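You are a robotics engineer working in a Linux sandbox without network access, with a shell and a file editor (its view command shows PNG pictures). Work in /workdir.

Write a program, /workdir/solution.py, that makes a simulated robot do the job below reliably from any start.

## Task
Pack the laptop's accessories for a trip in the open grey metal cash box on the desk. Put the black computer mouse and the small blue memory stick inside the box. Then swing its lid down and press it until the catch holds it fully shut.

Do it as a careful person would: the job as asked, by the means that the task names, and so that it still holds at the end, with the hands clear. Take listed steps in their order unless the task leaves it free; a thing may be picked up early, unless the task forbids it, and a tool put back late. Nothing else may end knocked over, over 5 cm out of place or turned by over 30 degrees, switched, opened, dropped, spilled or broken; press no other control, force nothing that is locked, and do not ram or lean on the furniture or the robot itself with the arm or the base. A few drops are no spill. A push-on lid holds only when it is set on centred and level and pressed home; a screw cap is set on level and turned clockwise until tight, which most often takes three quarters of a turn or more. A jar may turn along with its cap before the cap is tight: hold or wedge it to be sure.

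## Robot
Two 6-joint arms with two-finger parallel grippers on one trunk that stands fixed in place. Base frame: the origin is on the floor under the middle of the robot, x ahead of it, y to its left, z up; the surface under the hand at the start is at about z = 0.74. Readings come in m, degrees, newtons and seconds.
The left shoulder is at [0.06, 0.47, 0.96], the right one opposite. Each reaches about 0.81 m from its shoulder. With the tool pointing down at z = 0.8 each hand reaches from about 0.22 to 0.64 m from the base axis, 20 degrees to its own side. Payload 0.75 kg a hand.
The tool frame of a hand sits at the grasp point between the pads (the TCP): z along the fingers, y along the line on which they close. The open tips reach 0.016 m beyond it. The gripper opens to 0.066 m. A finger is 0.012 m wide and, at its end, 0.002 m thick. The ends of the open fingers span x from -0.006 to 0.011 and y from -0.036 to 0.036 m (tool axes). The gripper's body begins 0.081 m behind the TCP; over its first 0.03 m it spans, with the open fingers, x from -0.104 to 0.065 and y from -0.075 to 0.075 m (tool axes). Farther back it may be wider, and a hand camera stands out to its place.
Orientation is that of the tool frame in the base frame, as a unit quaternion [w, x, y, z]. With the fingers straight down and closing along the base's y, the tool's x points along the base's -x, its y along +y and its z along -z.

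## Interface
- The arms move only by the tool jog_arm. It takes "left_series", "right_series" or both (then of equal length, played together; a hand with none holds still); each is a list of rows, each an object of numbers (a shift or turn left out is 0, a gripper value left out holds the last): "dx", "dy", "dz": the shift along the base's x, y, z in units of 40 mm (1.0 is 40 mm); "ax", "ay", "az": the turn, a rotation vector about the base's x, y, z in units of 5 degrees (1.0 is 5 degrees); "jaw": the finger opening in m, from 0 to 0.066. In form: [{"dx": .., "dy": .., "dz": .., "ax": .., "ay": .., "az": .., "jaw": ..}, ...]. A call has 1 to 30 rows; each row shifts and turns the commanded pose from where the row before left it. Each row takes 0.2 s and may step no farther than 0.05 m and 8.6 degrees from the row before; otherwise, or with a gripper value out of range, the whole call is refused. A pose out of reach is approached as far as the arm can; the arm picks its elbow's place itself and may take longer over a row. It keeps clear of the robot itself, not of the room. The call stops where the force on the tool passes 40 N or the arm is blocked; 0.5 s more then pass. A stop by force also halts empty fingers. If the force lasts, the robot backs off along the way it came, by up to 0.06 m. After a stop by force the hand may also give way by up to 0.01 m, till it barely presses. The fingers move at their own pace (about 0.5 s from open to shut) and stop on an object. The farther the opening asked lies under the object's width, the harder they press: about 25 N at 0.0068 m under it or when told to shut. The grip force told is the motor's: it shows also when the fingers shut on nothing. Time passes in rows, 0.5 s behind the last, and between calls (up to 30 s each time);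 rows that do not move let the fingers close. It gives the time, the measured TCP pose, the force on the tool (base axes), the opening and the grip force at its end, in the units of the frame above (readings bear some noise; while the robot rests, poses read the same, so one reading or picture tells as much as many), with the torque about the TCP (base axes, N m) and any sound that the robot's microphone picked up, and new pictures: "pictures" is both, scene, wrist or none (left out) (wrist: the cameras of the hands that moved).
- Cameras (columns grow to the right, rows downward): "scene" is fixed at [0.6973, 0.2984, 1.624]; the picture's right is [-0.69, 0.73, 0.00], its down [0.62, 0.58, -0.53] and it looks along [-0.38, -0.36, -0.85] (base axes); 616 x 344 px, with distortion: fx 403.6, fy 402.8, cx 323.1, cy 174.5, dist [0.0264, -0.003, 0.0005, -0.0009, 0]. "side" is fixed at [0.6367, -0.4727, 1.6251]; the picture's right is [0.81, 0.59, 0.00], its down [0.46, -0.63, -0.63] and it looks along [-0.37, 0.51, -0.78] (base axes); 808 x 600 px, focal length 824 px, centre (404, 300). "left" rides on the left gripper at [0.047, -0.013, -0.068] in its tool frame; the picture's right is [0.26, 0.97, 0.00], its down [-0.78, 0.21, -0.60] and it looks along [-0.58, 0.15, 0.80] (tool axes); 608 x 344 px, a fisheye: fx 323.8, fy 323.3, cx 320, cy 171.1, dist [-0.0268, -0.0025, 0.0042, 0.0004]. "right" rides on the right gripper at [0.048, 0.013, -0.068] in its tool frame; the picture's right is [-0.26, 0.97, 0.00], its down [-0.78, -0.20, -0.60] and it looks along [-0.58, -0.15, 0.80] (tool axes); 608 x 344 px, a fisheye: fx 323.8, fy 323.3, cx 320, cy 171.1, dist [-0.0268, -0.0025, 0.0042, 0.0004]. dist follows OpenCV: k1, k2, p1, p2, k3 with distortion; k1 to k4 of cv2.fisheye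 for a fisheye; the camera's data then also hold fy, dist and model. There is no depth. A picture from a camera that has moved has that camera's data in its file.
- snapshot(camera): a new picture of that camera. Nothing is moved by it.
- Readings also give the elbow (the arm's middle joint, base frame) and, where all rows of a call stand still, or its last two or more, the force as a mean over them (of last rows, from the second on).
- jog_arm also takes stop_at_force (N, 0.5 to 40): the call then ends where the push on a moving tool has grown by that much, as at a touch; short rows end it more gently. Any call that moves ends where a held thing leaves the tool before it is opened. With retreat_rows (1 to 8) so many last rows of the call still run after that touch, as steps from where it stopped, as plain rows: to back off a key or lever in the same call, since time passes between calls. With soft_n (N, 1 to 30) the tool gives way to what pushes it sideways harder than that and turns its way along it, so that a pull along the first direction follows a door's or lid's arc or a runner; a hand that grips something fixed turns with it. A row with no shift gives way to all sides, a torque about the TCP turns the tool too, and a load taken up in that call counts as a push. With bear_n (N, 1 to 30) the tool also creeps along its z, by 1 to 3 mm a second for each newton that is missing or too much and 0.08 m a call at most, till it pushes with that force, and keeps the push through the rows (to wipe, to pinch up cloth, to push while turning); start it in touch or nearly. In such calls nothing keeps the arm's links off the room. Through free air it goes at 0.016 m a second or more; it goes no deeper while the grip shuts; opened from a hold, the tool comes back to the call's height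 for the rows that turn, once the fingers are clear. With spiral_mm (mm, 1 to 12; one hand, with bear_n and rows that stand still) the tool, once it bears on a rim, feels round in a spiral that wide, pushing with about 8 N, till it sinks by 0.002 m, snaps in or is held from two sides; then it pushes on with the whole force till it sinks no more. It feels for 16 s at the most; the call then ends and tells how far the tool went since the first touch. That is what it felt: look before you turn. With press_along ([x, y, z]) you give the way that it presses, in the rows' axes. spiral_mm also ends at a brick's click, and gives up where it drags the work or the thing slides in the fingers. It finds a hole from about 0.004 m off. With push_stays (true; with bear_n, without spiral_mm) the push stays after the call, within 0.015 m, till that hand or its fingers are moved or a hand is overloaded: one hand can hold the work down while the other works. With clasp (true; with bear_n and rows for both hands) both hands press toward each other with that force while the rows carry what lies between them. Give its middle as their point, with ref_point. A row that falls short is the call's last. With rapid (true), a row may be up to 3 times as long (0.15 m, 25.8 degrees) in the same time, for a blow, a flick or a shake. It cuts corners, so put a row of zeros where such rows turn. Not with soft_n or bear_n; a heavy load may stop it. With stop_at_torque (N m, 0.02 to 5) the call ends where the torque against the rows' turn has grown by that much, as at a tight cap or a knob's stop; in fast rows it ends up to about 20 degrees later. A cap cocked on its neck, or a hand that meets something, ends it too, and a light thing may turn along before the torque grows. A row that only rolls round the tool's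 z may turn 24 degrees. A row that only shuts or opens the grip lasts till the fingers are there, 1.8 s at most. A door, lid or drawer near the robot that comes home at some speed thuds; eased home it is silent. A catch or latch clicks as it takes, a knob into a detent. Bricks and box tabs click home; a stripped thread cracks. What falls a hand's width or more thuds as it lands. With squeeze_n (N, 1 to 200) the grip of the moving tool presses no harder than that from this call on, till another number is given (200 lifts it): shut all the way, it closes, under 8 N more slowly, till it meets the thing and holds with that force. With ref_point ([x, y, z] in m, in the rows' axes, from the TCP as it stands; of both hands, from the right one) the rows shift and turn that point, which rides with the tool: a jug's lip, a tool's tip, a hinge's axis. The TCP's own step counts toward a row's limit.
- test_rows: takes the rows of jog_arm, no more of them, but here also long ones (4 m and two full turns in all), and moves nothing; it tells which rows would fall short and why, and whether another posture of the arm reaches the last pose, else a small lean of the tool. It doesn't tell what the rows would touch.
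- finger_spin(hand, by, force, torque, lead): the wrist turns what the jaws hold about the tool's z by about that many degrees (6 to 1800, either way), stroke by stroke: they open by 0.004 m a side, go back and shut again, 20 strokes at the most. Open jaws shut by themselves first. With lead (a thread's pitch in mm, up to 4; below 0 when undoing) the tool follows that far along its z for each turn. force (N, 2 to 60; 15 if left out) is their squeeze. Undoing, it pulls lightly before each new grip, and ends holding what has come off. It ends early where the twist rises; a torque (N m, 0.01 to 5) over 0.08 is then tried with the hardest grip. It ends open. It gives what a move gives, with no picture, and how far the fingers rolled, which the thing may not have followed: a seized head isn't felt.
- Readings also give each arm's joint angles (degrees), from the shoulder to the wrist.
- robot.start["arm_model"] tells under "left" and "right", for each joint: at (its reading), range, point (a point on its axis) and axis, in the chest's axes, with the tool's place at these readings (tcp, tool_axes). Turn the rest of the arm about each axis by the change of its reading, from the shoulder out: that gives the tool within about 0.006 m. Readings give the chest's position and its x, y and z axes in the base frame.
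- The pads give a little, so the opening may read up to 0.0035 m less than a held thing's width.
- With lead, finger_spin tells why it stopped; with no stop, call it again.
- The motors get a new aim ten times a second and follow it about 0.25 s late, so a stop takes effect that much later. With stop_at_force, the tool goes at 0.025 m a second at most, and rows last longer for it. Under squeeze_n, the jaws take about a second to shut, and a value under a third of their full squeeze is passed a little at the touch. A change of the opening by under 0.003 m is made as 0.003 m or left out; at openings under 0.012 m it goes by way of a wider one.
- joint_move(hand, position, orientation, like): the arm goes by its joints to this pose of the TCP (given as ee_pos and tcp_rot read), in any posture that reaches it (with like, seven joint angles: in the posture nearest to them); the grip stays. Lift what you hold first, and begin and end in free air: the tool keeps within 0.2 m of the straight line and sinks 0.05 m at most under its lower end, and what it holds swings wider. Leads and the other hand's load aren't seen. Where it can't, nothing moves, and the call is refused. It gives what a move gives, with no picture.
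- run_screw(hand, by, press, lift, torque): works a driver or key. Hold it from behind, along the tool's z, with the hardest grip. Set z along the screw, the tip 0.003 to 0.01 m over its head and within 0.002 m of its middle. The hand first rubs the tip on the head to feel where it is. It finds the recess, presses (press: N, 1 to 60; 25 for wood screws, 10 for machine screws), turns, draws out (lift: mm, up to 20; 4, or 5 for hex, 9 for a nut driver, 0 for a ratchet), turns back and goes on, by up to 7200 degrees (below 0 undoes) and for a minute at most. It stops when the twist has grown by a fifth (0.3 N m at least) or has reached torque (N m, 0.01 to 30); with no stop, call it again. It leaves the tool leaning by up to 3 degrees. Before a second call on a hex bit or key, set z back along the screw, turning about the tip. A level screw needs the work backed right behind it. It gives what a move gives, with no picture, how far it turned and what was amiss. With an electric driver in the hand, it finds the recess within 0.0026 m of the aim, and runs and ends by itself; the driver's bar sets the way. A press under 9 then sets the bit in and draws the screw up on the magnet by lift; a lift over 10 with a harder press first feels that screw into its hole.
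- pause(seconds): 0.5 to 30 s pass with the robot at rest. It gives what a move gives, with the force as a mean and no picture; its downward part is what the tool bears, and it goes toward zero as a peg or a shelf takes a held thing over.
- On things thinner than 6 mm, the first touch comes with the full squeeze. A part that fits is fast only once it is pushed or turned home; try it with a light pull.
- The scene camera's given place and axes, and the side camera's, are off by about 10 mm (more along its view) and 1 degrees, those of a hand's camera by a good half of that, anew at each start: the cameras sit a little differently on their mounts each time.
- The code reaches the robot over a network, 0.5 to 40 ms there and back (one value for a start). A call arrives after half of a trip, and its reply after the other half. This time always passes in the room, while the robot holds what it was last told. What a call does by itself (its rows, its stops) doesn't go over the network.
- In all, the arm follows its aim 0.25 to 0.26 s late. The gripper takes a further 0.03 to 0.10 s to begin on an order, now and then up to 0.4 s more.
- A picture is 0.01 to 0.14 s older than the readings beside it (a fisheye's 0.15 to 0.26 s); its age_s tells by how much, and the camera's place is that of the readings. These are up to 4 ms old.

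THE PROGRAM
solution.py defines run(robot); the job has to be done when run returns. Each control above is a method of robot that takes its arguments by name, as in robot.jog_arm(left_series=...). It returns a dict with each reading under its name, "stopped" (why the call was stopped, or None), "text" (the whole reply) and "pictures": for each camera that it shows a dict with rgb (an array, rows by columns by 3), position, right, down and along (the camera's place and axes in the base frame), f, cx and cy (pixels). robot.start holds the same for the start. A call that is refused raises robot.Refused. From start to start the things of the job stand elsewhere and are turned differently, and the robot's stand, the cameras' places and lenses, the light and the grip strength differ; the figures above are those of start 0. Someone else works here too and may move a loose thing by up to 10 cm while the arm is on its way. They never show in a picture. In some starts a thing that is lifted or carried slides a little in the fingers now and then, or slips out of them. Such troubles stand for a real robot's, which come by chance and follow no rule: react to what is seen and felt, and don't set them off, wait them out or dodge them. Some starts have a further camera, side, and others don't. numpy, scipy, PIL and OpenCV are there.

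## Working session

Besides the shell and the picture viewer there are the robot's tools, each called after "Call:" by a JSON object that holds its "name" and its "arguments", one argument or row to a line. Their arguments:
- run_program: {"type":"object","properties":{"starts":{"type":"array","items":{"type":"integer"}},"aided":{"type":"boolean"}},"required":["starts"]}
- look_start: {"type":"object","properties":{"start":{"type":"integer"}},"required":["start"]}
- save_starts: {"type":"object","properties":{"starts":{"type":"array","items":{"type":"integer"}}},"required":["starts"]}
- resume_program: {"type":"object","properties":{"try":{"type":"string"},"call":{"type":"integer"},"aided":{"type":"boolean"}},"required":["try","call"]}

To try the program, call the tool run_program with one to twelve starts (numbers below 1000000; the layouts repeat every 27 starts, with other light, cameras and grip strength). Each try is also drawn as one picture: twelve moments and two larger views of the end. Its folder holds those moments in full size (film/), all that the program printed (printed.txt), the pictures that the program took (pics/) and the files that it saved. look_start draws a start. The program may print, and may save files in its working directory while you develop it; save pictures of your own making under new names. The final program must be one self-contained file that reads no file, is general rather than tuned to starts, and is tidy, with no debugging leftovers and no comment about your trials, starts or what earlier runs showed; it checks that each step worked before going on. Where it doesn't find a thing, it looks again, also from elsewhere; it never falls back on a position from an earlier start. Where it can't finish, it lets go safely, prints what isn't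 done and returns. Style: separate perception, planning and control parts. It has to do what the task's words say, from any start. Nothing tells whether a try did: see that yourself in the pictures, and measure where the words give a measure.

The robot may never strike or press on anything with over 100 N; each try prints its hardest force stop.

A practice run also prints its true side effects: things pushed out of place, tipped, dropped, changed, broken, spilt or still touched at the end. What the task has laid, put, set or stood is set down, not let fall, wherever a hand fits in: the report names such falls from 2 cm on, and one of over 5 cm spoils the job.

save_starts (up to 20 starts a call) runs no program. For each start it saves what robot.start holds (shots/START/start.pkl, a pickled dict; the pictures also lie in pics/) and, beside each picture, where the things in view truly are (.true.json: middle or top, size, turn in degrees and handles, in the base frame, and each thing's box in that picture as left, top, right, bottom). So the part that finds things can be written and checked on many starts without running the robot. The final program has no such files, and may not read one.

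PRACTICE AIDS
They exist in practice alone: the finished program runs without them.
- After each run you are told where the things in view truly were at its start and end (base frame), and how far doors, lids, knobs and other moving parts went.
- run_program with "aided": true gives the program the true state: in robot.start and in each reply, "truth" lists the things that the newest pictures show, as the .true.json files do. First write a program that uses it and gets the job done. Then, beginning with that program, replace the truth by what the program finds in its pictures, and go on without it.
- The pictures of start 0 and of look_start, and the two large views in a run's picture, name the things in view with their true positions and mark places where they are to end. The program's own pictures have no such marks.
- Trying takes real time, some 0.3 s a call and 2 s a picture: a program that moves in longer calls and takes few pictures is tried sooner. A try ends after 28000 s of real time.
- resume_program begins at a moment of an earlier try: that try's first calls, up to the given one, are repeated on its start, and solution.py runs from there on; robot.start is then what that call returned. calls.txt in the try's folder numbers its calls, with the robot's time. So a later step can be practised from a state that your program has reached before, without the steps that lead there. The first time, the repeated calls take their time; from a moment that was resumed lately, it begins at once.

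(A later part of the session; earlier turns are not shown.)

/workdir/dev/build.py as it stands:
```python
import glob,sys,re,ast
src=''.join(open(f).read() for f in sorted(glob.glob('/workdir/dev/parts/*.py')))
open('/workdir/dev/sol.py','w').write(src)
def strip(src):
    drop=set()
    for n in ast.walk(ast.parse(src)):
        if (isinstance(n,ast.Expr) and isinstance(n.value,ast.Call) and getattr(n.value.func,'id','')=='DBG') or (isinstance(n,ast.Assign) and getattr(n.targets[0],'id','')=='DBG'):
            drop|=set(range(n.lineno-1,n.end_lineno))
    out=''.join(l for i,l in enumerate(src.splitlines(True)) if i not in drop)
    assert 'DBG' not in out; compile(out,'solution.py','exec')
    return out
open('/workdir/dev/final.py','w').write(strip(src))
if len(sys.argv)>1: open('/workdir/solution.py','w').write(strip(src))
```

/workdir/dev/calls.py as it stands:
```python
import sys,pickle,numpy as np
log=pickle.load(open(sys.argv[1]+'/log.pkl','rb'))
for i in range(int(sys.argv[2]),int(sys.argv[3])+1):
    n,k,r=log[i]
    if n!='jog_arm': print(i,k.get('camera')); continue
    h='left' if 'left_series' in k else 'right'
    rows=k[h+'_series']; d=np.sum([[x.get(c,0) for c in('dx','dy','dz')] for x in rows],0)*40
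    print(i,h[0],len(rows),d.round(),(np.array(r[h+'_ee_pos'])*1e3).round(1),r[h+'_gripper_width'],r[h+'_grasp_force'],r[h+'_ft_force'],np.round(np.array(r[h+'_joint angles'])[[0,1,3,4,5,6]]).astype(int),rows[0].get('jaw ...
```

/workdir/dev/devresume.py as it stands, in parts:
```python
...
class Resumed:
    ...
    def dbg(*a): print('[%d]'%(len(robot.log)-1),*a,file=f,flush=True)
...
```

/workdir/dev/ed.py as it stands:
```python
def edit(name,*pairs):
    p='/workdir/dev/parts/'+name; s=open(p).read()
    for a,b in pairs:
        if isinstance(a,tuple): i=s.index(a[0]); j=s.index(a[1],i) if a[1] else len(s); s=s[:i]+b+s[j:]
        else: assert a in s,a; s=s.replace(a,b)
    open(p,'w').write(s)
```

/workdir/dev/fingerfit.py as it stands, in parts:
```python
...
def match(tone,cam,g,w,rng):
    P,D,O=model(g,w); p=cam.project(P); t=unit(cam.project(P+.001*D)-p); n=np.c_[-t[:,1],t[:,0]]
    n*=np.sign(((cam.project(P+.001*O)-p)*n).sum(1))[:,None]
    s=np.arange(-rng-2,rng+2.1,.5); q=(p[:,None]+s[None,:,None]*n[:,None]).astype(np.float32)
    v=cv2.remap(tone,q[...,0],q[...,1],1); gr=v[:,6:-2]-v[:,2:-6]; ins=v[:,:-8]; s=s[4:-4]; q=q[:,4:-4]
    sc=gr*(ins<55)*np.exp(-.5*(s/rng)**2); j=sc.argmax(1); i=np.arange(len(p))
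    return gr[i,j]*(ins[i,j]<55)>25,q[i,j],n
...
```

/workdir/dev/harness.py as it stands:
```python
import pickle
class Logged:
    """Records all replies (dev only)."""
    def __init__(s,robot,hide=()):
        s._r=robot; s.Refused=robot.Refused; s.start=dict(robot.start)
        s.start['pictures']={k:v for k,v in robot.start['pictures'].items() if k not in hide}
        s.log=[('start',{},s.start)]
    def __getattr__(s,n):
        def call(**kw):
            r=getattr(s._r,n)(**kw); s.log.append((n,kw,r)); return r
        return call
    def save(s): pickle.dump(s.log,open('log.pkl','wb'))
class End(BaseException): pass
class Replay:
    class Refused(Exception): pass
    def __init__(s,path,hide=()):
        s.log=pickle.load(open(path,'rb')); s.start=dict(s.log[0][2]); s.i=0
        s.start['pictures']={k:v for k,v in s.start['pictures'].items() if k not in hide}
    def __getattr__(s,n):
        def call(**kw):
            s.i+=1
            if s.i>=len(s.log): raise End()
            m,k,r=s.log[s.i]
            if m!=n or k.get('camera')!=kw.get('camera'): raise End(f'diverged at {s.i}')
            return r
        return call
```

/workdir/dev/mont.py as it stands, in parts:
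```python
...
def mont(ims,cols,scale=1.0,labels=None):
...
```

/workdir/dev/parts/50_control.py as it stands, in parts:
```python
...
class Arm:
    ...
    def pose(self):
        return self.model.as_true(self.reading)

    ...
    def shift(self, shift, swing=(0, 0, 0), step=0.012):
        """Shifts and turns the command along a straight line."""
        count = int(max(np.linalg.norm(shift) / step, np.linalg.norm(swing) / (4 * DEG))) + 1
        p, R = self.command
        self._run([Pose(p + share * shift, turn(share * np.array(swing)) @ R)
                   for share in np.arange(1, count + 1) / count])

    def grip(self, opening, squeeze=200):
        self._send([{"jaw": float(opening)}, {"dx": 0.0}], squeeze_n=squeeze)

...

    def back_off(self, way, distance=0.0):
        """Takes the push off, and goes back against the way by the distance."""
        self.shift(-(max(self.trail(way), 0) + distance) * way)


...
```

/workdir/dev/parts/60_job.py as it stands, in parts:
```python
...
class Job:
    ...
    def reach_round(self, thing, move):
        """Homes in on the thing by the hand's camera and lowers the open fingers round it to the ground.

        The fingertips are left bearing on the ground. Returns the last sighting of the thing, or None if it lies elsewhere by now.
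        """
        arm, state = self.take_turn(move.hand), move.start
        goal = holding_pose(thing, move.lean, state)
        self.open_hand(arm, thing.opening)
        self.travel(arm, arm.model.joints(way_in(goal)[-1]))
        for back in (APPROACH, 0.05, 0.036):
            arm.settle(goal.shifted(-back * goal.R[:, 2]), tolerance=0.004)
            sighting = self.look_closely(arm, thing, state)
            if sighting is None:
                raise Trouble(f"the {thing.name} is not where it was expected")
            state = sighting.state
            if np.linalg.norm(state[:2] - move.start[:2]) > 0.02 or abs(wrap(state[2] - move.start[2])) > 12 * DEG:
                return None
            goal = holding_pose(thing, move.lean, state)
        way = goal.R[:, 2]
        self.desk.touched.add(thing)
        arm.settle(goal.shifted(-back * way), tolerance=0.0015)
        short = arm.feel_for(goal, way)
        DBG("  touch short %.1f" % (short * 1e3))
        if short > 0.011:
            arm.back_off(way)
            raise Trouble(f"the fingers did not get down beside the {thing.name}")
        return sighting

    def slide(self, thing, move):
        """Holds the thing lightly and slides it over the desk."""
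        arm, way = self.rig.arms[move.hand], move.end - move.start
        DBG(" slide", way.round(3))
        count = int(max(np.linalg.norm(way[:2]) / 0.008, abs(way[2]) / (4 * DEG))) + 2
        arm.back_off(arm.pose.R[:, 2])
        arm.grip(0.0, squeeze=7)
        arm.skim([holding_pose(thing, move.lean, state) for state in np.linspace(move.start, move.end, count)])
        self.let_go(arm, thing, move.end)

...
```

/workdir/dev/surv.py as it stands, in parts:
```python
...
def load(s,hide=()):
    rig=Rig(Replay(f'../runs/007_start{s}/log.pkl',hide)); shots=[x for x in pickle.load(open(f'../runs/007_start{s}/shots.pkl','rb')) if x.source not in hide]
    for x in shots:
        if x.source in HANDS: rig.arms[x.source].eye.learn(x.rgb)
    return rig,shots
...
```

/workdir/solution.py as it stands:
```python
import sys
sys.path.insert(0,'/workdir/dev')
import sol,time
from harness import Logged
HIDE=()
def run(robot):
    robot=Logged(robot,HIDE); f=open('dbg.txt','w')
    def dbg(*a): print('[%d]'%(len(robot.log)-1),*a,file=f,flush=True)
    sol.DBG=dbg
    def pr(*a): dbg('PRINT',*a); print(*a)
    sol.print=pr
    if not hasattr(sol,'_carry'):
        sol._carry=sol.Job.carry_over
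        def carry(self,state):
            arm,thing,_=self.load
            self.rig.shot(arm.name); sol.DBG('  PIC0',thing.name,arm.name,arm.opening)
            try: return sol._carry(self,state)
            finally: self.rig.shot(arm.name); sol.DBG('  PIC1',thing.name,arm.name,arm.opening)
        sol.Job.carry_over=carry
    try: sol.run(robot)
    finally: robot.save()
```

```bash
cd /workdir && for a in "226 173 177" "227 235 239" "211 132 136" "223 159 163" "223 239 243" "234 147 151" "234 179 183"; do set -- $a; echo "== $a"; python dev/calls.py runs/026_start$1 $2 $3; done; python - <<'EOF'
import pickle
log=pickle.load(open('/workdir/runs/026_start223/log.pkl','rb'))
print(log[161][1]); print(log[161][2]['text'])
EOF
```

```text
== 226 173 177
173 l 1 [ 0. -0. -3.] [322.7  55.6 756.4] 0.036 0.4 [-9.3, 15.8, 14.2] [  62   35  106  -34   18 -130]   
174 l 1 [-0.  0. -3.] [323.4  54.8 756.3] 0.036 0.3 [-8.0, 9.7, 17.0] [  62   35  106  -35   18 -129]   
175 l 2 [0. 0. 0.] [327.2  57.7 756.2] 0.017 32.8 [-1.6, 4.4, -0.2] [  61   36  106  -35   18 -129] 0.0 stopped in row 1 (left hand): the force on the tool passed i 
176 l 2 [0. 0. 0.] [326.7  57.7 756.3] 0.0357 0.0 [-2.7, 4.5, 0.1] [  61   36  106  -35   18 -130] 0.036  
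177 l 7 [-0. -0. 84.] [325.3  61.4 824.7] 0.0357 0.1 [0.0, 1.6, -10.3] [  61   26  105  -22   29 -144]   
== 227 235 239
235 r 1 [-0.  1. -3.] [312.4  86.6 757.2] 0.0364 0.2 [-9.8, -21.6, 9.7] [ 62  55  64  19  42 123]   
236 r 1 [-0.  1. -3.] [313.5  88.3 757.2] 0.0364 1.1 [-10.4, -24.0, 12.9] [ 62  55  64  19  42 123]   
237 r 2 [0. 0. 0.] [311.   88.8 756.9] 0.0216 0.0 [-0.4, -1.2, 0.7] [ 62  55  64  19  42 123] 0.0 stopped in row 1 (right hand): the force on the tool passed  
238 r 2 [0. 0. 0.] [312.3  88.6 756.9] 0.0356 0.2 [0.8, 0.8, -1.6] [ 62  55  64  19  42 123] 0.036  
239 r 7 [ 0.  0. 83.] [310.1  84.7 819.1] 0.0356 0.1 [-1.2, -2.2, -8.4] [ 62  49  62  16  52 127]   
== 211 132 136
132 l 1 [-0.  0. -3.] [403.4 141.5 757.7] 0.0364 1.0 [-10.2, 9.2, 13.3] [ 39  34 107  33  21 124]   
133 l 1 [-0.  0. -4.] [404.3 141.  757.7] 0.0364 1.3 [-11.2, 12.9, 21.7] [ 39  34 107  34  21 123]   
134 l 2 [0. 0. 0.] [403.1 138.6 757.7] 0.0288 0.0 [-1.0, 1.9, -0.9] [ 40  34 107  32  20 125] 0.0 stopped in row 1 (left hand): the force on the tool passed i 
135 l 2 [0. 0. 0.] [402.6 138.4 757.9] 0.0409 0.2 [2.4, -1.7, -0.6] [ 39  34 107  33  21 124] 0.0408  
136 l 7 [-0. -0. 82.] [396.9 141.5 825.7] 0.0409 0.0 [-2.1, 1.3, -10.5] [ 40  24 107  22  32 136]   
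== 223 159 163
159 l 1 [ 0.  0. -3.] [319.9 136.2 757.6] 0.0359 0.0 [-1.2, 2.1, 14.0] [ 51  33 105   5  40  69]   
160 l 1 [ 0.  0. -3.] [320.  136.2 757.5] 0.0359 0.0 [-1.6, 2.8, 21.1] [ 51  33 105   4  40  69]   
161 l 2 [0. 0. 0.] [319.7 138.8 757.5] 0.0296 0.0 [0.6, 1.1, 7.8] [ 51  33 104   4  41  68] 0.0 stopped in row 1 (left hand): the force on the tool passed i 
162 l 2 [0. 0. 0.] [319.7 140.5 757.9] 0.0389 0.1 [0.1, 5.5, 8.3] [ 50  33 105   4  41  68] 0.0416  
163 l 7 [ 0. -1. 82.] [317.1 138.7 825.8] 0.0414 0.1 [-0.2, 2.1, -9.6] [ 51  25 103   4  52  70]   
== 223 239 243
239 r 1 [ 1.  1. -3.] [347.2  32.7 754.4] 0.0355 0.0 [-13.0, -25.3, 8.0] [ 59  58  55   4  62 139]   
240 r 1 [ 0.  1. -3.] [348.6  33.4 754.5] 0.037 2.3 [-5.8, -11.7, 13.0] [ 59  58  55   3  62 138]   
241 r 2 [0. 0. 0.] [348.1  35.5 754.5] 0.0229 0.0 [0.6, 1.8, -1.7] [ 59  58  55   3  62 138] 0.0 stopped in row 1 (right hand): the force on the tool passed  
242 r 2 [0. 0. 0.] [347.4  33.8 754.3] 0.0363 0.1 [-1.3, -4.8, 0.7] [ 59  58  55   3  62 138] 0.036  
243 r 8 [ 0.  0. 86.] [345.3  30.7 818.3] 0.0363 0.0 [-1.2, -4.4, -8.9] [ 59  53  52   3  72 139]   
== 234 147 151
147 r 1 [ 1. -0. -3.] [276.2  72.5 755.9] 0.0363 0.6 [-5.8, -12.3, 9.5] [69 58 54 -4 63 33]   
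148 r 1 [ 1. -0. -3.] [276.3  73.  755.9] 0.0366 1.8 [-8.8, -17.9, 13.0] [69 58 54 -4 63 33]   
149 r 2 [0. 0. 0.] [278.4  73.2 756. ] 0.0281 0.1 [-0.7, -4.4, -2.5] [69 58 54 -4 62 33] 0.0 stopped in row 1 (right hand): the force on the tool passed  
150 r 2 [0. 0. 0.] [278.4  73.7 756.2] 0.0403 0.0 [1.9, 5.5, -1.1] [69 58 54 -4 62 33] 0.0401  
151 r 7 [ 0. -0. 84.] [277.1  68.9 820.5] 0.0403 0.1 [-1.1, -3.5, -7.6] [69 54 50 -4 73 33]   
== 234 179 183
179 l 1 [-0. -1. -3.] [276.6  83.7 755. ] 0.0353 0.1 [-7.8, 15.7, 12.4] [58 37 98 10 44 86]   
180 l 1 [-0. -1. -3.] [276.7  83.3 755. ] 0.0347 0.0 [-8.5, 19.6, 17.7] [58 37 98 10 45 86]   
181 l 2 [0. 0. 0.] [277.   82.6 755.2] 0.0168 33.1 [-3.1, 5.4, -0.2] [58 37 98 10 45 86] 0.0 stopped in row 1 (left hand): the force on the tool passed i 
182 l 2 [0. 0. 0.] [276.9  82.7 755.2] 0.0363 0.0 [-1.5, 2.2, -0.8] [58 37 98 10 45 86] 0.036  
183 l 8 [ 0. -0. 85.] [274.   84.7 826.4] 0.0363 0.0 [-1.5, -0.9, -9.4] [58 28 96  9 56 88]   
{'left_series': [{'jaw': 0.0}, {'dx': 0.0}], 'squeeze_n': 200}
clock: 234.5
left_ee_pos: [0.3197, 0.1388, 0.7575]
left_tcp_rot: [-0.015, -0.177, 0.984, -0.023]
left_ft_force: [0.6, 1.1, 7.8]
left_mean force: [-2.65, 4.07, 23.0]
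left_ft_torque: [-0.17, -0.22, -0.2]
left_gripper_width: 0.0296
left_grasp_force: 0.0
left_joint angles: [50.6, 33.1, 0.0, 104.5, 4.2, 41.0, 67.8]
left_elbow: [0.1961, 0.3052, 1.1789]
right_ee_pos: [0.2022, -0.6398, 1.1021]
right_tcp_rot: [-0.012, 0.428, 0.904, -0.009]
right_ft_force: [1.2, -0.5, 1.4]
right_mean force: [1.61, -0.51, 0.05]
right_ft_torque: [0.05, 0.06, -0.03]
right_gripper_width: 0.0659
right_grasp_force: 0.0
right_joint angles: [-48.7, -24.9, 0.0, 106.3, -1.5, 99.5, 1.7]
right_elbow: [0.012, -0.4161, 1.2569]
left joints allow a turn about the tool's z of: [240.0, -100.0]
chest position: [-0.0003, 0.0002, 0.96]
chest axes: [[1.0, 0.0, 0.0003], [0.0, 1.0, -0.0002], [-0.0003, 0.0002, 1.0]]
stops so far: 1, the hardest at 40 N
stopped in row 1 (left hand): the force on the tool passed its limit at 40 N (the readings are from after the stop); the commanded pose is now the measured one
```

```bash
cd /workdir && python - <<'EOF'
import pickle,glob,re,numpy as np
for d in sorted(glob.glob('runs/026_*')):
    log=pickle.load(open(d+'/log.pkl','rb'))
    for i,(n,k,r) in enumerate(log):
        if n!='jog_arm': continue
        h='left' if 'left_series' in k else 'right'
        rows=k[h+'_series']
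        if rows[0].get('jaw')==0.0 and r[h+'_ee_pos'][2]<0.79:
            p=log[i-1][2]; n2=log[i+1][2]
            if h+'_ee_pos' not in p or h+'_ee_pos' not in n2: continue
            print(d[-3:],i,h[0],k['squeeze_n'],'w %.4f->%.4f'%(p[h+'_gripper_width'],r[h+'_gripper_width']),'F',p[h+'_ft_force'],'->',r[h+'_ft_force'],'dp',((np.array(r[h+'_ee_pos'])-p[h+'_ee_pos'])*1e3).round(1),'STOP' if r['stopped'] else '')
EOF
```

```text
211 42 l 7 w 0.0658->0.0594 F [-6.2, 4.4, 5.7] -> [1.2, -0.4, 4.7] dp [-0.7  0.3 -0.2] 
211 82 l 200 w 0.0658->0.0591 F [0.0, 1.5, 12.0] -> [-2.0, 1.8, 10.3] dp [ 0.1 -1.4  0.1] 
211 134 l 200 w 0.0364->0.0288 F [-11.2, 12.9, 21.7] -> [-1.0, 1.9, -0.9] dp [-1.2 -2.4  0. ] STOP
211 172 l 7 w 0.0358->0.0182 F [13.2, -11.0, -1.1] -> [9.0, -6.6, 0.8] dp [-2.4  2.9 -1.1] 
211 237 l 200 w 0.0364->0.0171 F [-1.7, 7.4, 13.7] -> [-10.7, 11.4, 12.7] dp [ 0.1 -0.4  0. ] 
211 284 r 200 w 0.0356->0.0168 F [-17.6, -18.9, 9.0] -> [-18.9, -19.2, 7.6] dp [-2.1  0.5 -3.7] 
216 40 l 200 w 0.0660->0.0591 F [-1.7, 1.8, 11.8] -> [-23.6, 17.6, 10.8] dp [ 0.9 -1.3  0.1] 
216 109 l 7 w 0.0651->0.0596 F [-1.7, 2.5, 2.7] -> [-1.5, 1.7, 2.6] dp [-0.2 -0.7 -0.1] 
216 144 r 200 w 0.0660->0.0591 F [-8.7, -20.1, 9.4] -> [-2.4, -2.5, 7.1] dp [2.2 1.4 0.1] 
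216 189 r 200 w 0.0361->0.0170 F [2.7, 5.7, 12.6] -> [1.3, 1.0, 12.3] dp [0.  0.  0.1] 
221 47 l 200 w 0.0659->0.0588 F [-14.7, 14.7, 14.1] -> [-14.9, 13.0, 12.1] dp [ 1.1 -2.7 -0.1] 
221 106 l 200 w 0.0361->0.0168 F [-0.2, -3.4, 14.2] -> [-3.2, -4.8, 14.4] dp [-3.6 -2.3 -0.5] 
221 161 r 200 w 0.0359->0.0168 F [2.1, 4.8, 11.4] -> [-5.0, -6.8, 10.5] dp [-4.9  2.9  0.1] 
223 43 l 200 w 0.0659->0.0588 F [-29.8, 18.0, 12.5] -> [-25.4, 16.3, 11.4] dp [ 1.1 -0.7  0.3] 
223 114 l 200 w 0.0659->0.0592 F [-16.7, 15.4, 14.5] -> [-15.6, 13.6, 11.8] dp [ 0.8 -2.3  0. ] 
223 161 l 200 w 0.0359->0.0296 F [-1.6, 2.8, 21.1] -> [0.6, 1.1, 7.8] dp [-0.3  2.6  0. ] STOP
223 186 l 200 w 0.0348->0.0170 F [2.2, -2.1, 19.1] -> [-5.6, 7.7, 15.5] dp [0.1 0.1 0. ] 
223 241 r 200 w 0.0370->0.0229 F [-5.8, -11.7, 13.0] -> [0.6, 1.8, -1.7] dp [-0.5  2.1  0. ] STOP
223 276 r 200 w 0.0370->0.0229 F [-11.8, -23.5, 14.4] -> [-6.2, -5.6, 0.0] dp [-4.7  1.7  0. ] STOP
223 309 r 200 w 0.0363->0.0170 F [-2.1, -3.5, 11.3] -> [-2.0, -1.8, 13.2] dp [-4.6  0.2 -0.3] 
224 40 l 7 w 0.0658->0.0598 F [0.2, 0.6, 4.3] -> [1.6, 0.4, 1.8] dp [-0.4  0.3  0. ] 
224 67 l 200 w 0.0659->0.0589 F [-12.1, 8.0, 12.3] -> [-4.1, 2.4, 9.5] dp [ 2.2  1.1 -0.1] 
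224 118 l 200 w 0.0373->0.0169 F [-3.9, 10.3, 21.2] -> [-3.0, 9.2, 23.2] dp [-0.8  0.2 -0.1] 
224 166 r 200 w 0.0357->0.0173 F [-8.5, -15.6, 12.8] -> [-7.5, -23.2, 9.5] dp [ 0.6  1.3 -1.1] 
226 43 l 7 w 0.0657->0.0570 F [10.0, -8.4, 3.5] -> [6.1, -4.2, 1.9] dp [-1.   1.  -0.4] 
226 86 l 7 w 0.0660->0.0561 F [13.1, -12.4, -5.8] -> [9.4, -8.7, -0.6] dp [-1.1  3.  -1. ] 
226 126 l 200 w 0.0660->0.0589 F [-8.5, 13.8, 16.1] -> [-12.9, 14.1, 12.6] dp [-1.1 -3.   0.1] 
226 175 l 200 w 0.0360->0.0170 F [-8.0, 9.7, 17.0] -> [-1.6, 4.4, -0.2] dp [ 3.8  2.9 -0.1] STOP
226 204 r 200 w 0.0360->0.0170 F [-10.2, -21.1, 9.3] -> [-8.6, -20.3, 8.5] dp [ 0.3 -1.  -1.2] 
227 40 l 200 w 0.0652->0.0587 F [-18.9, 20.0, 13.7] -> [-13.4, 14.1, 12.4] dp [ 0.4 -0.6  0.3] 
227 77 l 200 w 0.0659->0.0587 F [-8.2, 3.1, 12.9] -> [-5.6, 3.7, 11.6] dp [ 1.2  0.5 -0.1] 
227 127 l 7 w 0.0360->0.0176 F [0.2, -4.1, -9.8] -> [-1.4, 0.5, -2.7] dp [0.4 1.2 0.6] 
227 185 l 200 w 0.0360->0.0169 F [-12.4, 15.3, 14.7] -> [-11.7, 13.1, 13.1] dp [-1.9 -2.9  0.1] 
227 237 r 200 w 0.0364->0.0216 F [-10.4, -24.0, 12.9] -> [-0.4, -1.2, 0.7] dp [-2.5  0.5 -0.3] STOP
227 271 r 200 w 0.0356->0.0169 F [7.2, 14.4, 11.2] -> [-4.0, -7.5, 11.7] dp [-4.1 -0.3 -0.4] 
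228 45 l 200 w 0.0659->0.0588 F [-12.8, 16.4, 16.5] -> [-14.3, 12.0, 11.1] dp [ 0.4 -3.8  0. ] 
228 73 l 200 w 0.0659->0.0582 F [-18.3, 15.9, 11.6] -> [-10.6, 9.9, 7.8] dp [ 2.1 -2.3  0.3] 
228 128 l 7 w 0.0360->0.0176 F [0.2, -1.5, -6.8] -> [3.2, -5.9, -0.6] dp [0.6 0.4 0.4] 
228 162 r 200 w 0.0358->0.0168 F [3.5, 5.3, 9.1] -> [-1.2, -3.2, 11.7] dp [-3.6 -1.4 -0.5] 
233 38 l 200 w 0.0661->0.0589 F [-12.9, 16.2, 18.9] -> [-8.9, 8.9, 13.7] dp [ 0.4 -2.9  0. ] 
233 97 l 7 w 0.0357->0.0180 F [1.1, -4.4, 0.3] -> [3.6, -8.0, 0.2] dp [ 0.5  0.5 -0.3] 
233 134 r 200 w 0.0345->0.0168 F [-4.6, -7.1, 13.6] -> [-6.8, -13.6, 12.3] dp [ 0.3  0.7 -0.3] 
234 41 l 200 w 0.0650->0.0587 F [10.5, -4.6, 13.5] -> [11.3, -6.2, 13.1] dp [-0.1 -0.6 -0.3] 
234 98 l 200 w 0.0347->0.0168 F [2.1, 7.9, 18.2] -> [-1.1, 7.2, 14.6] dp [ 1.4 -1.7 -0.1] 
234 149 r 200 w 0.0366->0.0281 F [-8.8, -17.9, 13.0] -> [-0.7, -4.4, -2.5] dp [2.1 0.2 0.1] STOP
234 181 l 200 w 0.0347->0.0168 F [-8.5, 19.6, 17.7] -> [-3.1, 5.4, -0.2] dp [ 0.3 -0.7  0.2] STOP
234 207 l 7 w 0.0353->0.0175 F [-6.9, 11.1, 4.8] -> [-4.1, 4.7, 2.1] dp [ 0.5 -1.9  0.7] 
234 240 r 200 w 0.0366->0.0168 F [-14.5, -30.7, 11.7] -> [-10.3, -24.2, 10.0] dp [ 3.5 -0.4 -0.4] 
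238 42 l 7 w 0.0659->0.0602 F [20.1, -15.0, 1.1] -> [7.0, -5.2, 1.5] dp [-1.4  0.2 -0.3] 
238 78 l 200 w 0.0656->0.0589 F [-11.1, 8.7, 11.4] -> [-19.7, 14.2, 9.1] dp [ 1.4 -1.8  0. ] 
238 136 l 200 w 0.0358->0.0166 F [-13.6, 14.8, 20.1] -> [-12.1, 10.9, 14.5] dp [ 1.6 -1.1 -0.1] 
238 196 r 200 w 0.0358->0.0170 F [-19.0, -18.5, 10.5] -> [-8.1, -9.1, 8.5] dp [-1.9  2.  -0.4] 
241 42 l 200 w 0.0660->0.0588 F [-7.1, 9.7, 14.9] -> [-0.6, 4.4, 13.7] dp [ 0.8 -0.7 -0.2] 
241 99 l 200 w 0.0360->0.0168 F [10.8, -5.2, 23.3] -> [4.6, -1.1, 23.7] dp [ 0.  -0.5  0. ] 
```

```bash
cd /workdir && cat dev/inhand.py dev/showlog.py dev/devresume.py dev/mont.py | head -120; cat > dev/pics01.py <<'EOF'
import sys,glob,re,pickle,cv2,numpy as np
from mont import mont
ims=[];lab=[]
for d in sorted(glob.glob(sys.argv[1])):
    log=pickle.load(open(d+'/log.pkl','rb'))
    for l in open(d+'/dbg.txt'):
        m=re.match(r'\[(\d+)\]\s+PIC(\d) (\w+ \w+) (\w+) (\S+)',l)
        if m and sys.argv[2] in m[3]:
            i=int(m[1]); rgb=log[i][2]['pictures'][m[4]]['rgb']
            if not isinstance(rgb,np.ndarray) or rgb.ndim<3: rgb=cv2.imdecode(np.frombuffer(rgb,np.uint8),1)[...,::-1]
            if 'stick' in m[3]: x0=270 if m[4]=='left' else 230; c=rgb[100:240,x0:x0+140]
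            else: x0=190 if m[4]=='left' else 150; c=cv2.resize(rgb[44:344,x0:x0+300],(140,140))
            ims.append(np.ascontiguousarray(c[...,::-1])); lab.append('%s %d %s%s'%(d[-3:],i,m[4][0],m[2]))
cv2.imwrite('pics/log.png',mont(ims,10,1.1,lab))
EOF
python dev/pics01.py 'runs/026_*' stick
```

```text
import sys,sol,pickle,numpy as np
from harness import *
from sol import *
from scipy.optimize import least_squares
np.set_printoptions(suppress=True,linewidth=200,precision=1)
import os
if not os.path.exists('/tmp/eye211.pkl'):
    r=Replay('../runs/023_start211/log.pkl'); job=Job(r); job.survey(); pickle.dump(job.rig.arms['left'].eye,open('/tmp/eye211.pkl','wb'))
eye=pickle.load(open('/tmp/eye211.pkl','rb')); cam=eye.mount
log=pickle.load(open(sys.argv[1]+'/log.pkl','rb'))
lean=[i for i,l in enumerate(LEANS) if np.allclose(l/DEG,[-16,9])][0]
hold=holding_pose(STICK,lean,np.zeros(4))
S=STICK.surface; R0=hold.R.T; p0=(DESK_Z*UP-hold.p)@hold.R
print('planned middle in tool',(p0+R0@[0,0,.0045])*1e3)
for i,(n,k,rep) in enumerate(log):
    if n!='snapshot': continue
    rgb=cv2.GaussianBlur(rep['pictures']['left']['rgb'].astype(np.float32),(0,0),.8)
    m=((rgb[...,2]+8)/(rgb[...,0]+8)>1.7)&(rgb[...,2]>40)
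    nl,lab,st,_=cv2.connectedComponentsWithStats(m.astype(np.uint8)); j=1+np.argmax(st[1:,4])
    h=cv2.convexHull(np.argwhere(lab==j)[:,::-1].astype(np.float32))[:,0]
    dirs=np.c_[np.cos(np.arange(36)*10*DEG),np.sin(np.arange(36)*10*DEG)]
    sup=(h@dirs.T).max(0)
    def res(x):
        P=(S-[0,0,.0045])@(R0@turn(x[3:]*DEG)).T+p0+R0@[0,0,.0045]+x[:3]*1e-3
        return np.r_[(cam.project(P)@dirs.T).max(0)-sup,x[:3]/20,x[3:]/8]
    f=least_squares(res,np.zeros(6),diff_step=None,x_scale=1,loss='soft_l1')
    print(i,'middle',(p0+R0@[0,0,.0045])*1e3+f.x[:3],'turn',f.x[3:],'rms %.2f'%np.sqrt(np.mean(f.fun**2)),'centroid',h.mean(0))
import sys,pickle,cv2,numpy as np
sys.path.insert(0,'/workdir/dev')
from mont import mont
log=pickle.load(open(sys.argv[1]+'/log.pkl','rb'))
a,b=int(sys.argv[2]),int(sys.argv[3])
srcs=sys.argv[4].split(',') if len(sys.argv)>4 else ('left','right')
ims=[];lab=[]
for i,(n,k,r) in enumerate(log):
    if a<=i<=b and n=='snapshot' and k['camera'] in srcs:
        ims.append(r['pictures'][k['camera']]['rgb'][...,::-1].copy()); lab.append(f"{i} {k['camera']}")
cv2.imwrite('/workdir/pics/log.png',mont(ims,3,float(sys.argv[5]) if len(sys.argv)>5 else 0.75,lab)); print(lab)
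import sys
sys.path.insert(0,'/workdir/dev')
import sol,pickle
from harness import Logged
RUN,CALL='/workdir/runs/020_start149',50
class Resumed:
    """Feeds the logged replies up to the resumed call, then goes live (dev only)."""
    def __init__(s,robot):
        s._r=robot; s.Refused=robot.Refused; s.old=pickle.load(open(RUN+'/log.pkl','rb')); s.start=s.old[0][2]; s.i=0
    def __getattr__(s,n):
        def call(**kw):
            s.i+=1
            if s.i>CALL: return getattr(s._r,n)(**kw)
            m,k,r=s.old[s.i]
            assert m==n and k.get('camera')==kw.get('camera') and set(k)==set(kw),f'diverged at {s.i}'
            return r
        return call
def run(robot):
    robot=Logged(Resumed(robot)); f=open('dbg.txt','w')
    def dbg(*a): print('[%d]'%(len(robot.log)-1),*a,file=f,flush=True)
    sol.DBG=dbg
    def pr(*a): dbg('PRINT',*a); print(*a)
    sol.print=pr
    try: sol.run(robot)
    finally: robot.save()
import sys,cv2,numpy as np
def mont(ims,cols,scale=1.0,labels=None):
    ims=[cv2.resize(i,None,fx=scale,fy=scale,interpolation=cv2.INTER_AREA if scale<1 else cv2.INTER_CUBIC) for i in ims]
    h=max(i.shape[0] for i in ims); w=max(i.shape[1] for i in ims)
    rows=(len(ims)+cols-1)//cols
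    out=np.zeros((rows*h,cols*w,3),np.uint8)
    for k,i in enumerate(ims):
        r,c=divmod(k,cols); out[r*h:r*h+i.shape[0],c*w:c*w+i.shape[1]]=i
        if labels: cv2.putText(out,str(labels[k]),(c*w+4,r*h+16),0,0.55,(0,255,255),2)
    return out
if __name__=='__main__':
    out,cols,scale=sys.argv[1],int(sys.argv[2]),float(sys.argv[3])
    fs=sys.argv[4:]
    cv2.imwrite(out,mont([cv2.imread(f) for f in fs],cols,scale,[f.replace('shots/','').replace('pics/','')[-22:] for f in fs]))
```

View /workdir/pics/log.png

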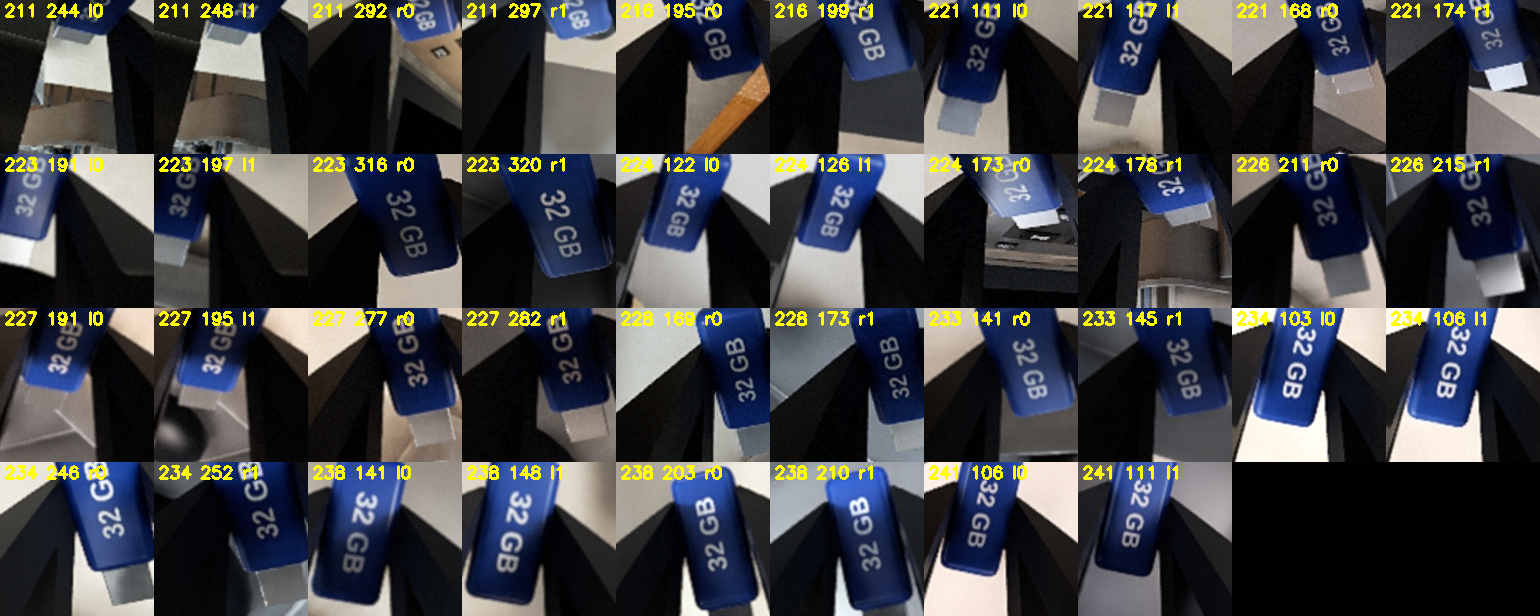

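```bash
cd /workdir/dev && cat > /tmp/e4.py <<'EOF'
from ed import edit
edit('50_control.py',
('''    def back_off(self, way, distance=0.0):''','''    def ease_off(self, way):
        """Lessens the push on what the hand has met, but keeps in touch with it."""
        for _ in range(6):
            if self.force[2] < 7:
                break
            self.shift(-0.002 * way)

    def back_off(self, way, distance=0.0):'''))
edit('60_job.py',
("""        if short > 0.011:
            arm.back_off(way)
""","""        arm.ease_off(way)
        if short > 0.011:
"""),
("""        arm.back_off(arm.pose.R[:, 2])
        arm.grip(0.0, squeeze=7)
""","""        arm.grip(0.0, squeeze=7)
"""),
("""lowers the open fingers round it to the ground.

        The fingertips are left bearing on the ground. Returns""","""lowers the open fingers round it to the ground.

        Returns"""))
EOF
PYTHONPATH=. python /tmp/e4.py; cd /workdir; python dev/build.py; python dev/showlog.py runs/026_start211 228 300 left,right 0.8; grep -v "feel left\|skim err" runs/026_start211/dbg.txt | cut -c1-200 | sed -n 20,70p
```

```text
['244 left', '248 left', '264 left', '271 right', '274 right', '276 right', '292 right', '297 right']
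[90]   PIC0 computer mouse left 0.0591
[95]   PIC1 computer mouse left 0.0591
[97]   box check (array([-0.8, -1.6, -0. ]), array([0.66, 0.71]))
[110]   rests short 3.6 0.0588
[114]   close [-0.4  9.8 -1.6  0. ] support 0.93 rise 6 
[114]   options 14.2
[114] memory stick [0.391 0.133 2.002 0.   ] left [24.  0.] 115
[119]   close [12.6  3.1  2.   0. ] support 1.00 rise 1 
[122]   close [ 1.7 -0.1 -0.1  0. ] support 1.00 rise 1 
[124]   close [-0.   0.6 -0.2  0. ] support 1.00 rise 0 
[133]   touch short 0.6
[134] PRINT Trying again: the left arm stopped in row 1 (left hand): the force on the tool passed its limit at 40 N (the readings are from after the stop).
[144]   search 0 [(array([0.394, 0.123]), np.float64(1.0)), (array([0.777, 0.114]), np.float64(0.58)), (array([ 0.335, -0.283]), np.float64(0.9)), (array([ 0.311, -0.325]), np.float64(0.75)), (array([
[148]   search 1 [(array([0.394, 0.123]), np.float64(1.0)), (array([0.777, 0.114]), np.float64(0.58)), (array([ 0.335, -0.283]), np.float64(0.9)), (array([ 0.311, -0.325]), np.float64(0.75)), (array([
[148]   options 14.9
[148] memory stick [0.391 0.127 2.023 0.   ] left [24. -9.] 116
[154]   close [11.8  1.9 -0.1  0. ] support 1.00 rise 1 
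[157]   close [ 0.2 -1.4 -0.3  0. ] support 1.00 rise 2 
[159]   close [-1.1  1.6 -0.3  0. ] support 1.00 rise 1 
[170]   touch short 2.6
[170]  slide [ 0.068 -0.049 -0.614  0.   ]
[187]   close [-1.3 -0.1 -3.2  0. ] support 0.97 rise 8 
[187]   options 11.2
[187] memory stick [0.469 0.08  1.34  0.   ] left [-40.   0.] 257
[192]   close [  8.4 -19.6   2.3   0. ] support 1.00 rise 6 
[192]   options 11.9
[192] memory stick [0.477 0.06  4.522 0.   ] left [-40.   0.] 259
[195]   close [-1.6  4.3 -0.4  0. ] support 1.00 rise 6 
[197]   close [-0.4 -2.1  0.8  0. ] support 1.00 rise 6 
[199]   close [ 0.9 -0.1 -0.2  0. ] support 0.88 rise 6 
[204]   touch short 11.1
[205] PRINT Trying again: the fingers did not get down beside the memory stick.
[212]   search 0 [(array([0.461, 0.075]), np.float64(0.98)), (array([ 0.335, -0.283]), np.float64(0.88)), (array([ 0.312, -0.325]), np.float64(0.75)), (array([ 0.322, -0.275]), np.float64(0.85)), (arr
[212]   options 11.9
[212] memory stick [0.461 0.081 1.376 0.   ] left [-40.   0.] 259
[216]   close [ 19.4 -20.5   0.4   0. ] support 0.96 rise 4 
[216]   options 14.6
[216] memory stick [0.48  0.06  4.526 0.   ] left [-40.   0.] 259
[219]   close [-4.3  5.2 -0.7  0. ] support 1.00 rise 6 
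[222]   close [-0.2 -4.5  0.1  0. ] support 1.00 rise 7 
[224]   close [-0.1  2.3  0.4  0. ] support 0.92 rise 5 
[236]   touch short 9.6
[238]   grip 0.0171
[242]   lift 13 0.0168
[243]   lift 69 0.0168
[243]  to [0.495 0.03  4.538 0.   ] relay
[244]   PIC0 memory stick left 0.0168
[248]   PIC1 memory stick left 0.0168
[250]   box check (array([-1. , -2.5,  0.3]), array([0.63, 0.68]))
[260]   rests short 11.5 0.0168
[264]   close [ 1.2  0.1 -0.2  0. ] support 0.91 rise 5 
```

View /workdir/pics/log.png

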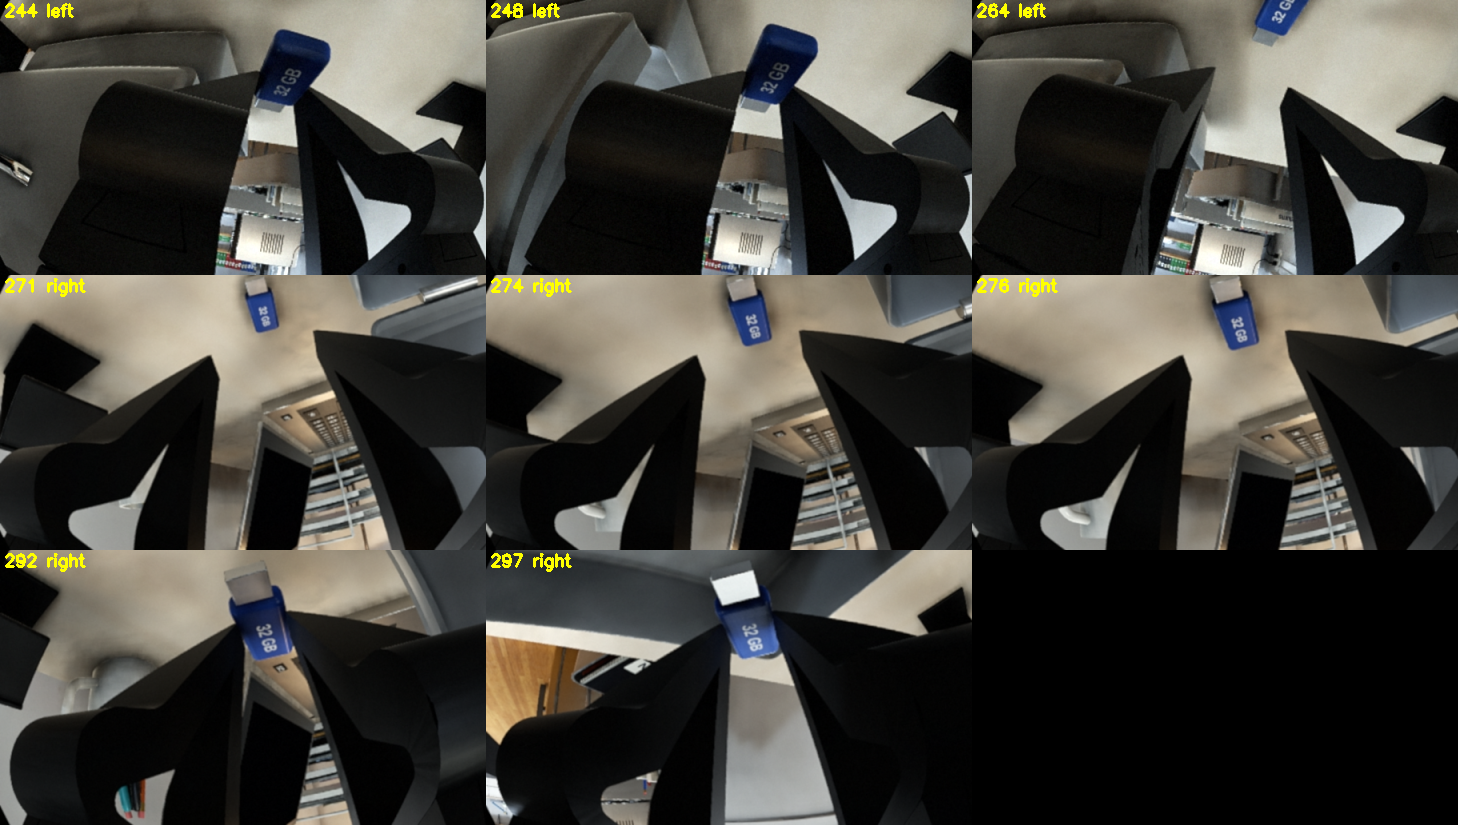

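```bash
cd /workdir/dev && cat > /tmp/e5.py <<'EOF'
from ed import edit
edit('60_job.py',
("""        arm.grip(0.0, squeeze=7)
""","""        arm.back_off(arm.pose.R[:, 2])
        arm.grip(0.0, squeeze=7)
"""))
EOF
PYTHONPATH=. python /tmp/e5.py; cd /workdir; python dev/build.py; sed -n '/def reach_round/,/def carry_over/p' dev/parts/60_job.py
```

```text
    def reach_round(self, thing, move):
        """Homes in on the thing by the hand's camera and lowers the open fingers round it to the ground.

        Returns the last sighting of the thing, or None if it lies elsewhere by now.
        """
        arm, state = self.take_turn(move.hand), move.start
        goal = holding_pose(thing, move.lean, state)
        self.open_hand(arm, thing.opening)
        self.travel(arm, arm.model.joints(way_in(goal)[-1]))
        for back in (APPROACH, 0.05, 0.036):
            arm.settle(goal.shifted(-back * goal.R[:, 2]), tolerance=0.004)
            sighting = self.look_closely(arm, thing, state)
            if sighting is None:
                raise Trouble(f"the {thing.name} is not where it was expected")
            state = sighting.state
            if np.linalg.norm(state[:2] - move.start[:2]) > 0.02 or abs(wrap(state[2] - move.start[2])) > 12 * DEG:
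                return None
            goal = holding_pose(thing, move.lean, state)
        way = goal.R[:, 2]
        self.desk.touched.add(thing)
        arm.settle(goal.shifted(-back * way), tolerance=0.0015)
        short = arm.feel_for(goal, way)
        DBG("  touch short %.1f" % (short * 1e3))
        arm.ease_off(way)
        if short > 0.011:
            raise Trouble(f"the fingers did not get down beside the {thing.name}")
        return sighting

    def slide(self, thing, move):
        """Holds the thing lightly and slides it over the desk."""
        arm, way = self.rig.arms[move.hand], move.end - move.start
        DBG(" slide", way.round(3))
        count = int(max(np.linalg.norm(way[:2]) / 0.008, abs(way[2]) / (4 * DEG))) + 2
        arm.back_off(arm.pose.R[:, 2])
        arm.grip(0.0, squeeze=7)
        arm.skim([holding_pose(thing, move.lean, state) for state in np.linspace(move.start, move.end, count)])
        self.let_go(arm, thing, move.end)

    def lift(self, thing, move, leniency):
        """Grips the thing and lifts it, at first only a little to see that it stays in the fingers."""
        arm = self.rig.arms[move.hand]
        arm.grip(0.0)
        arm.back_off(arm.pose.R[:, 2])
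        gripped, ground = arm.opening, arm.pose
        DBG("  grip", arm.opening)
        if not arm.holds(thing) or gripped < thing.firm_grip - leniency:
            raise Trouble(f"the fingers got no firm grip on the {thing.name}")
        self.load = arm, thing, move
        for height in (0.014, LIFT):
            arm.settle(ground.shifted(height * upward(ground)), tolerance=0.008)
            DBG("  lift %.0f" % (arm.error(ground)[0][2] * -1e3), arm.opening)
            if not arm.holds(thing) or arm.opening < gripped - 0.0008 - leniency:
                raise Trouble(f"the {thing.name} slipped")

    def carry_over(self, state):
```

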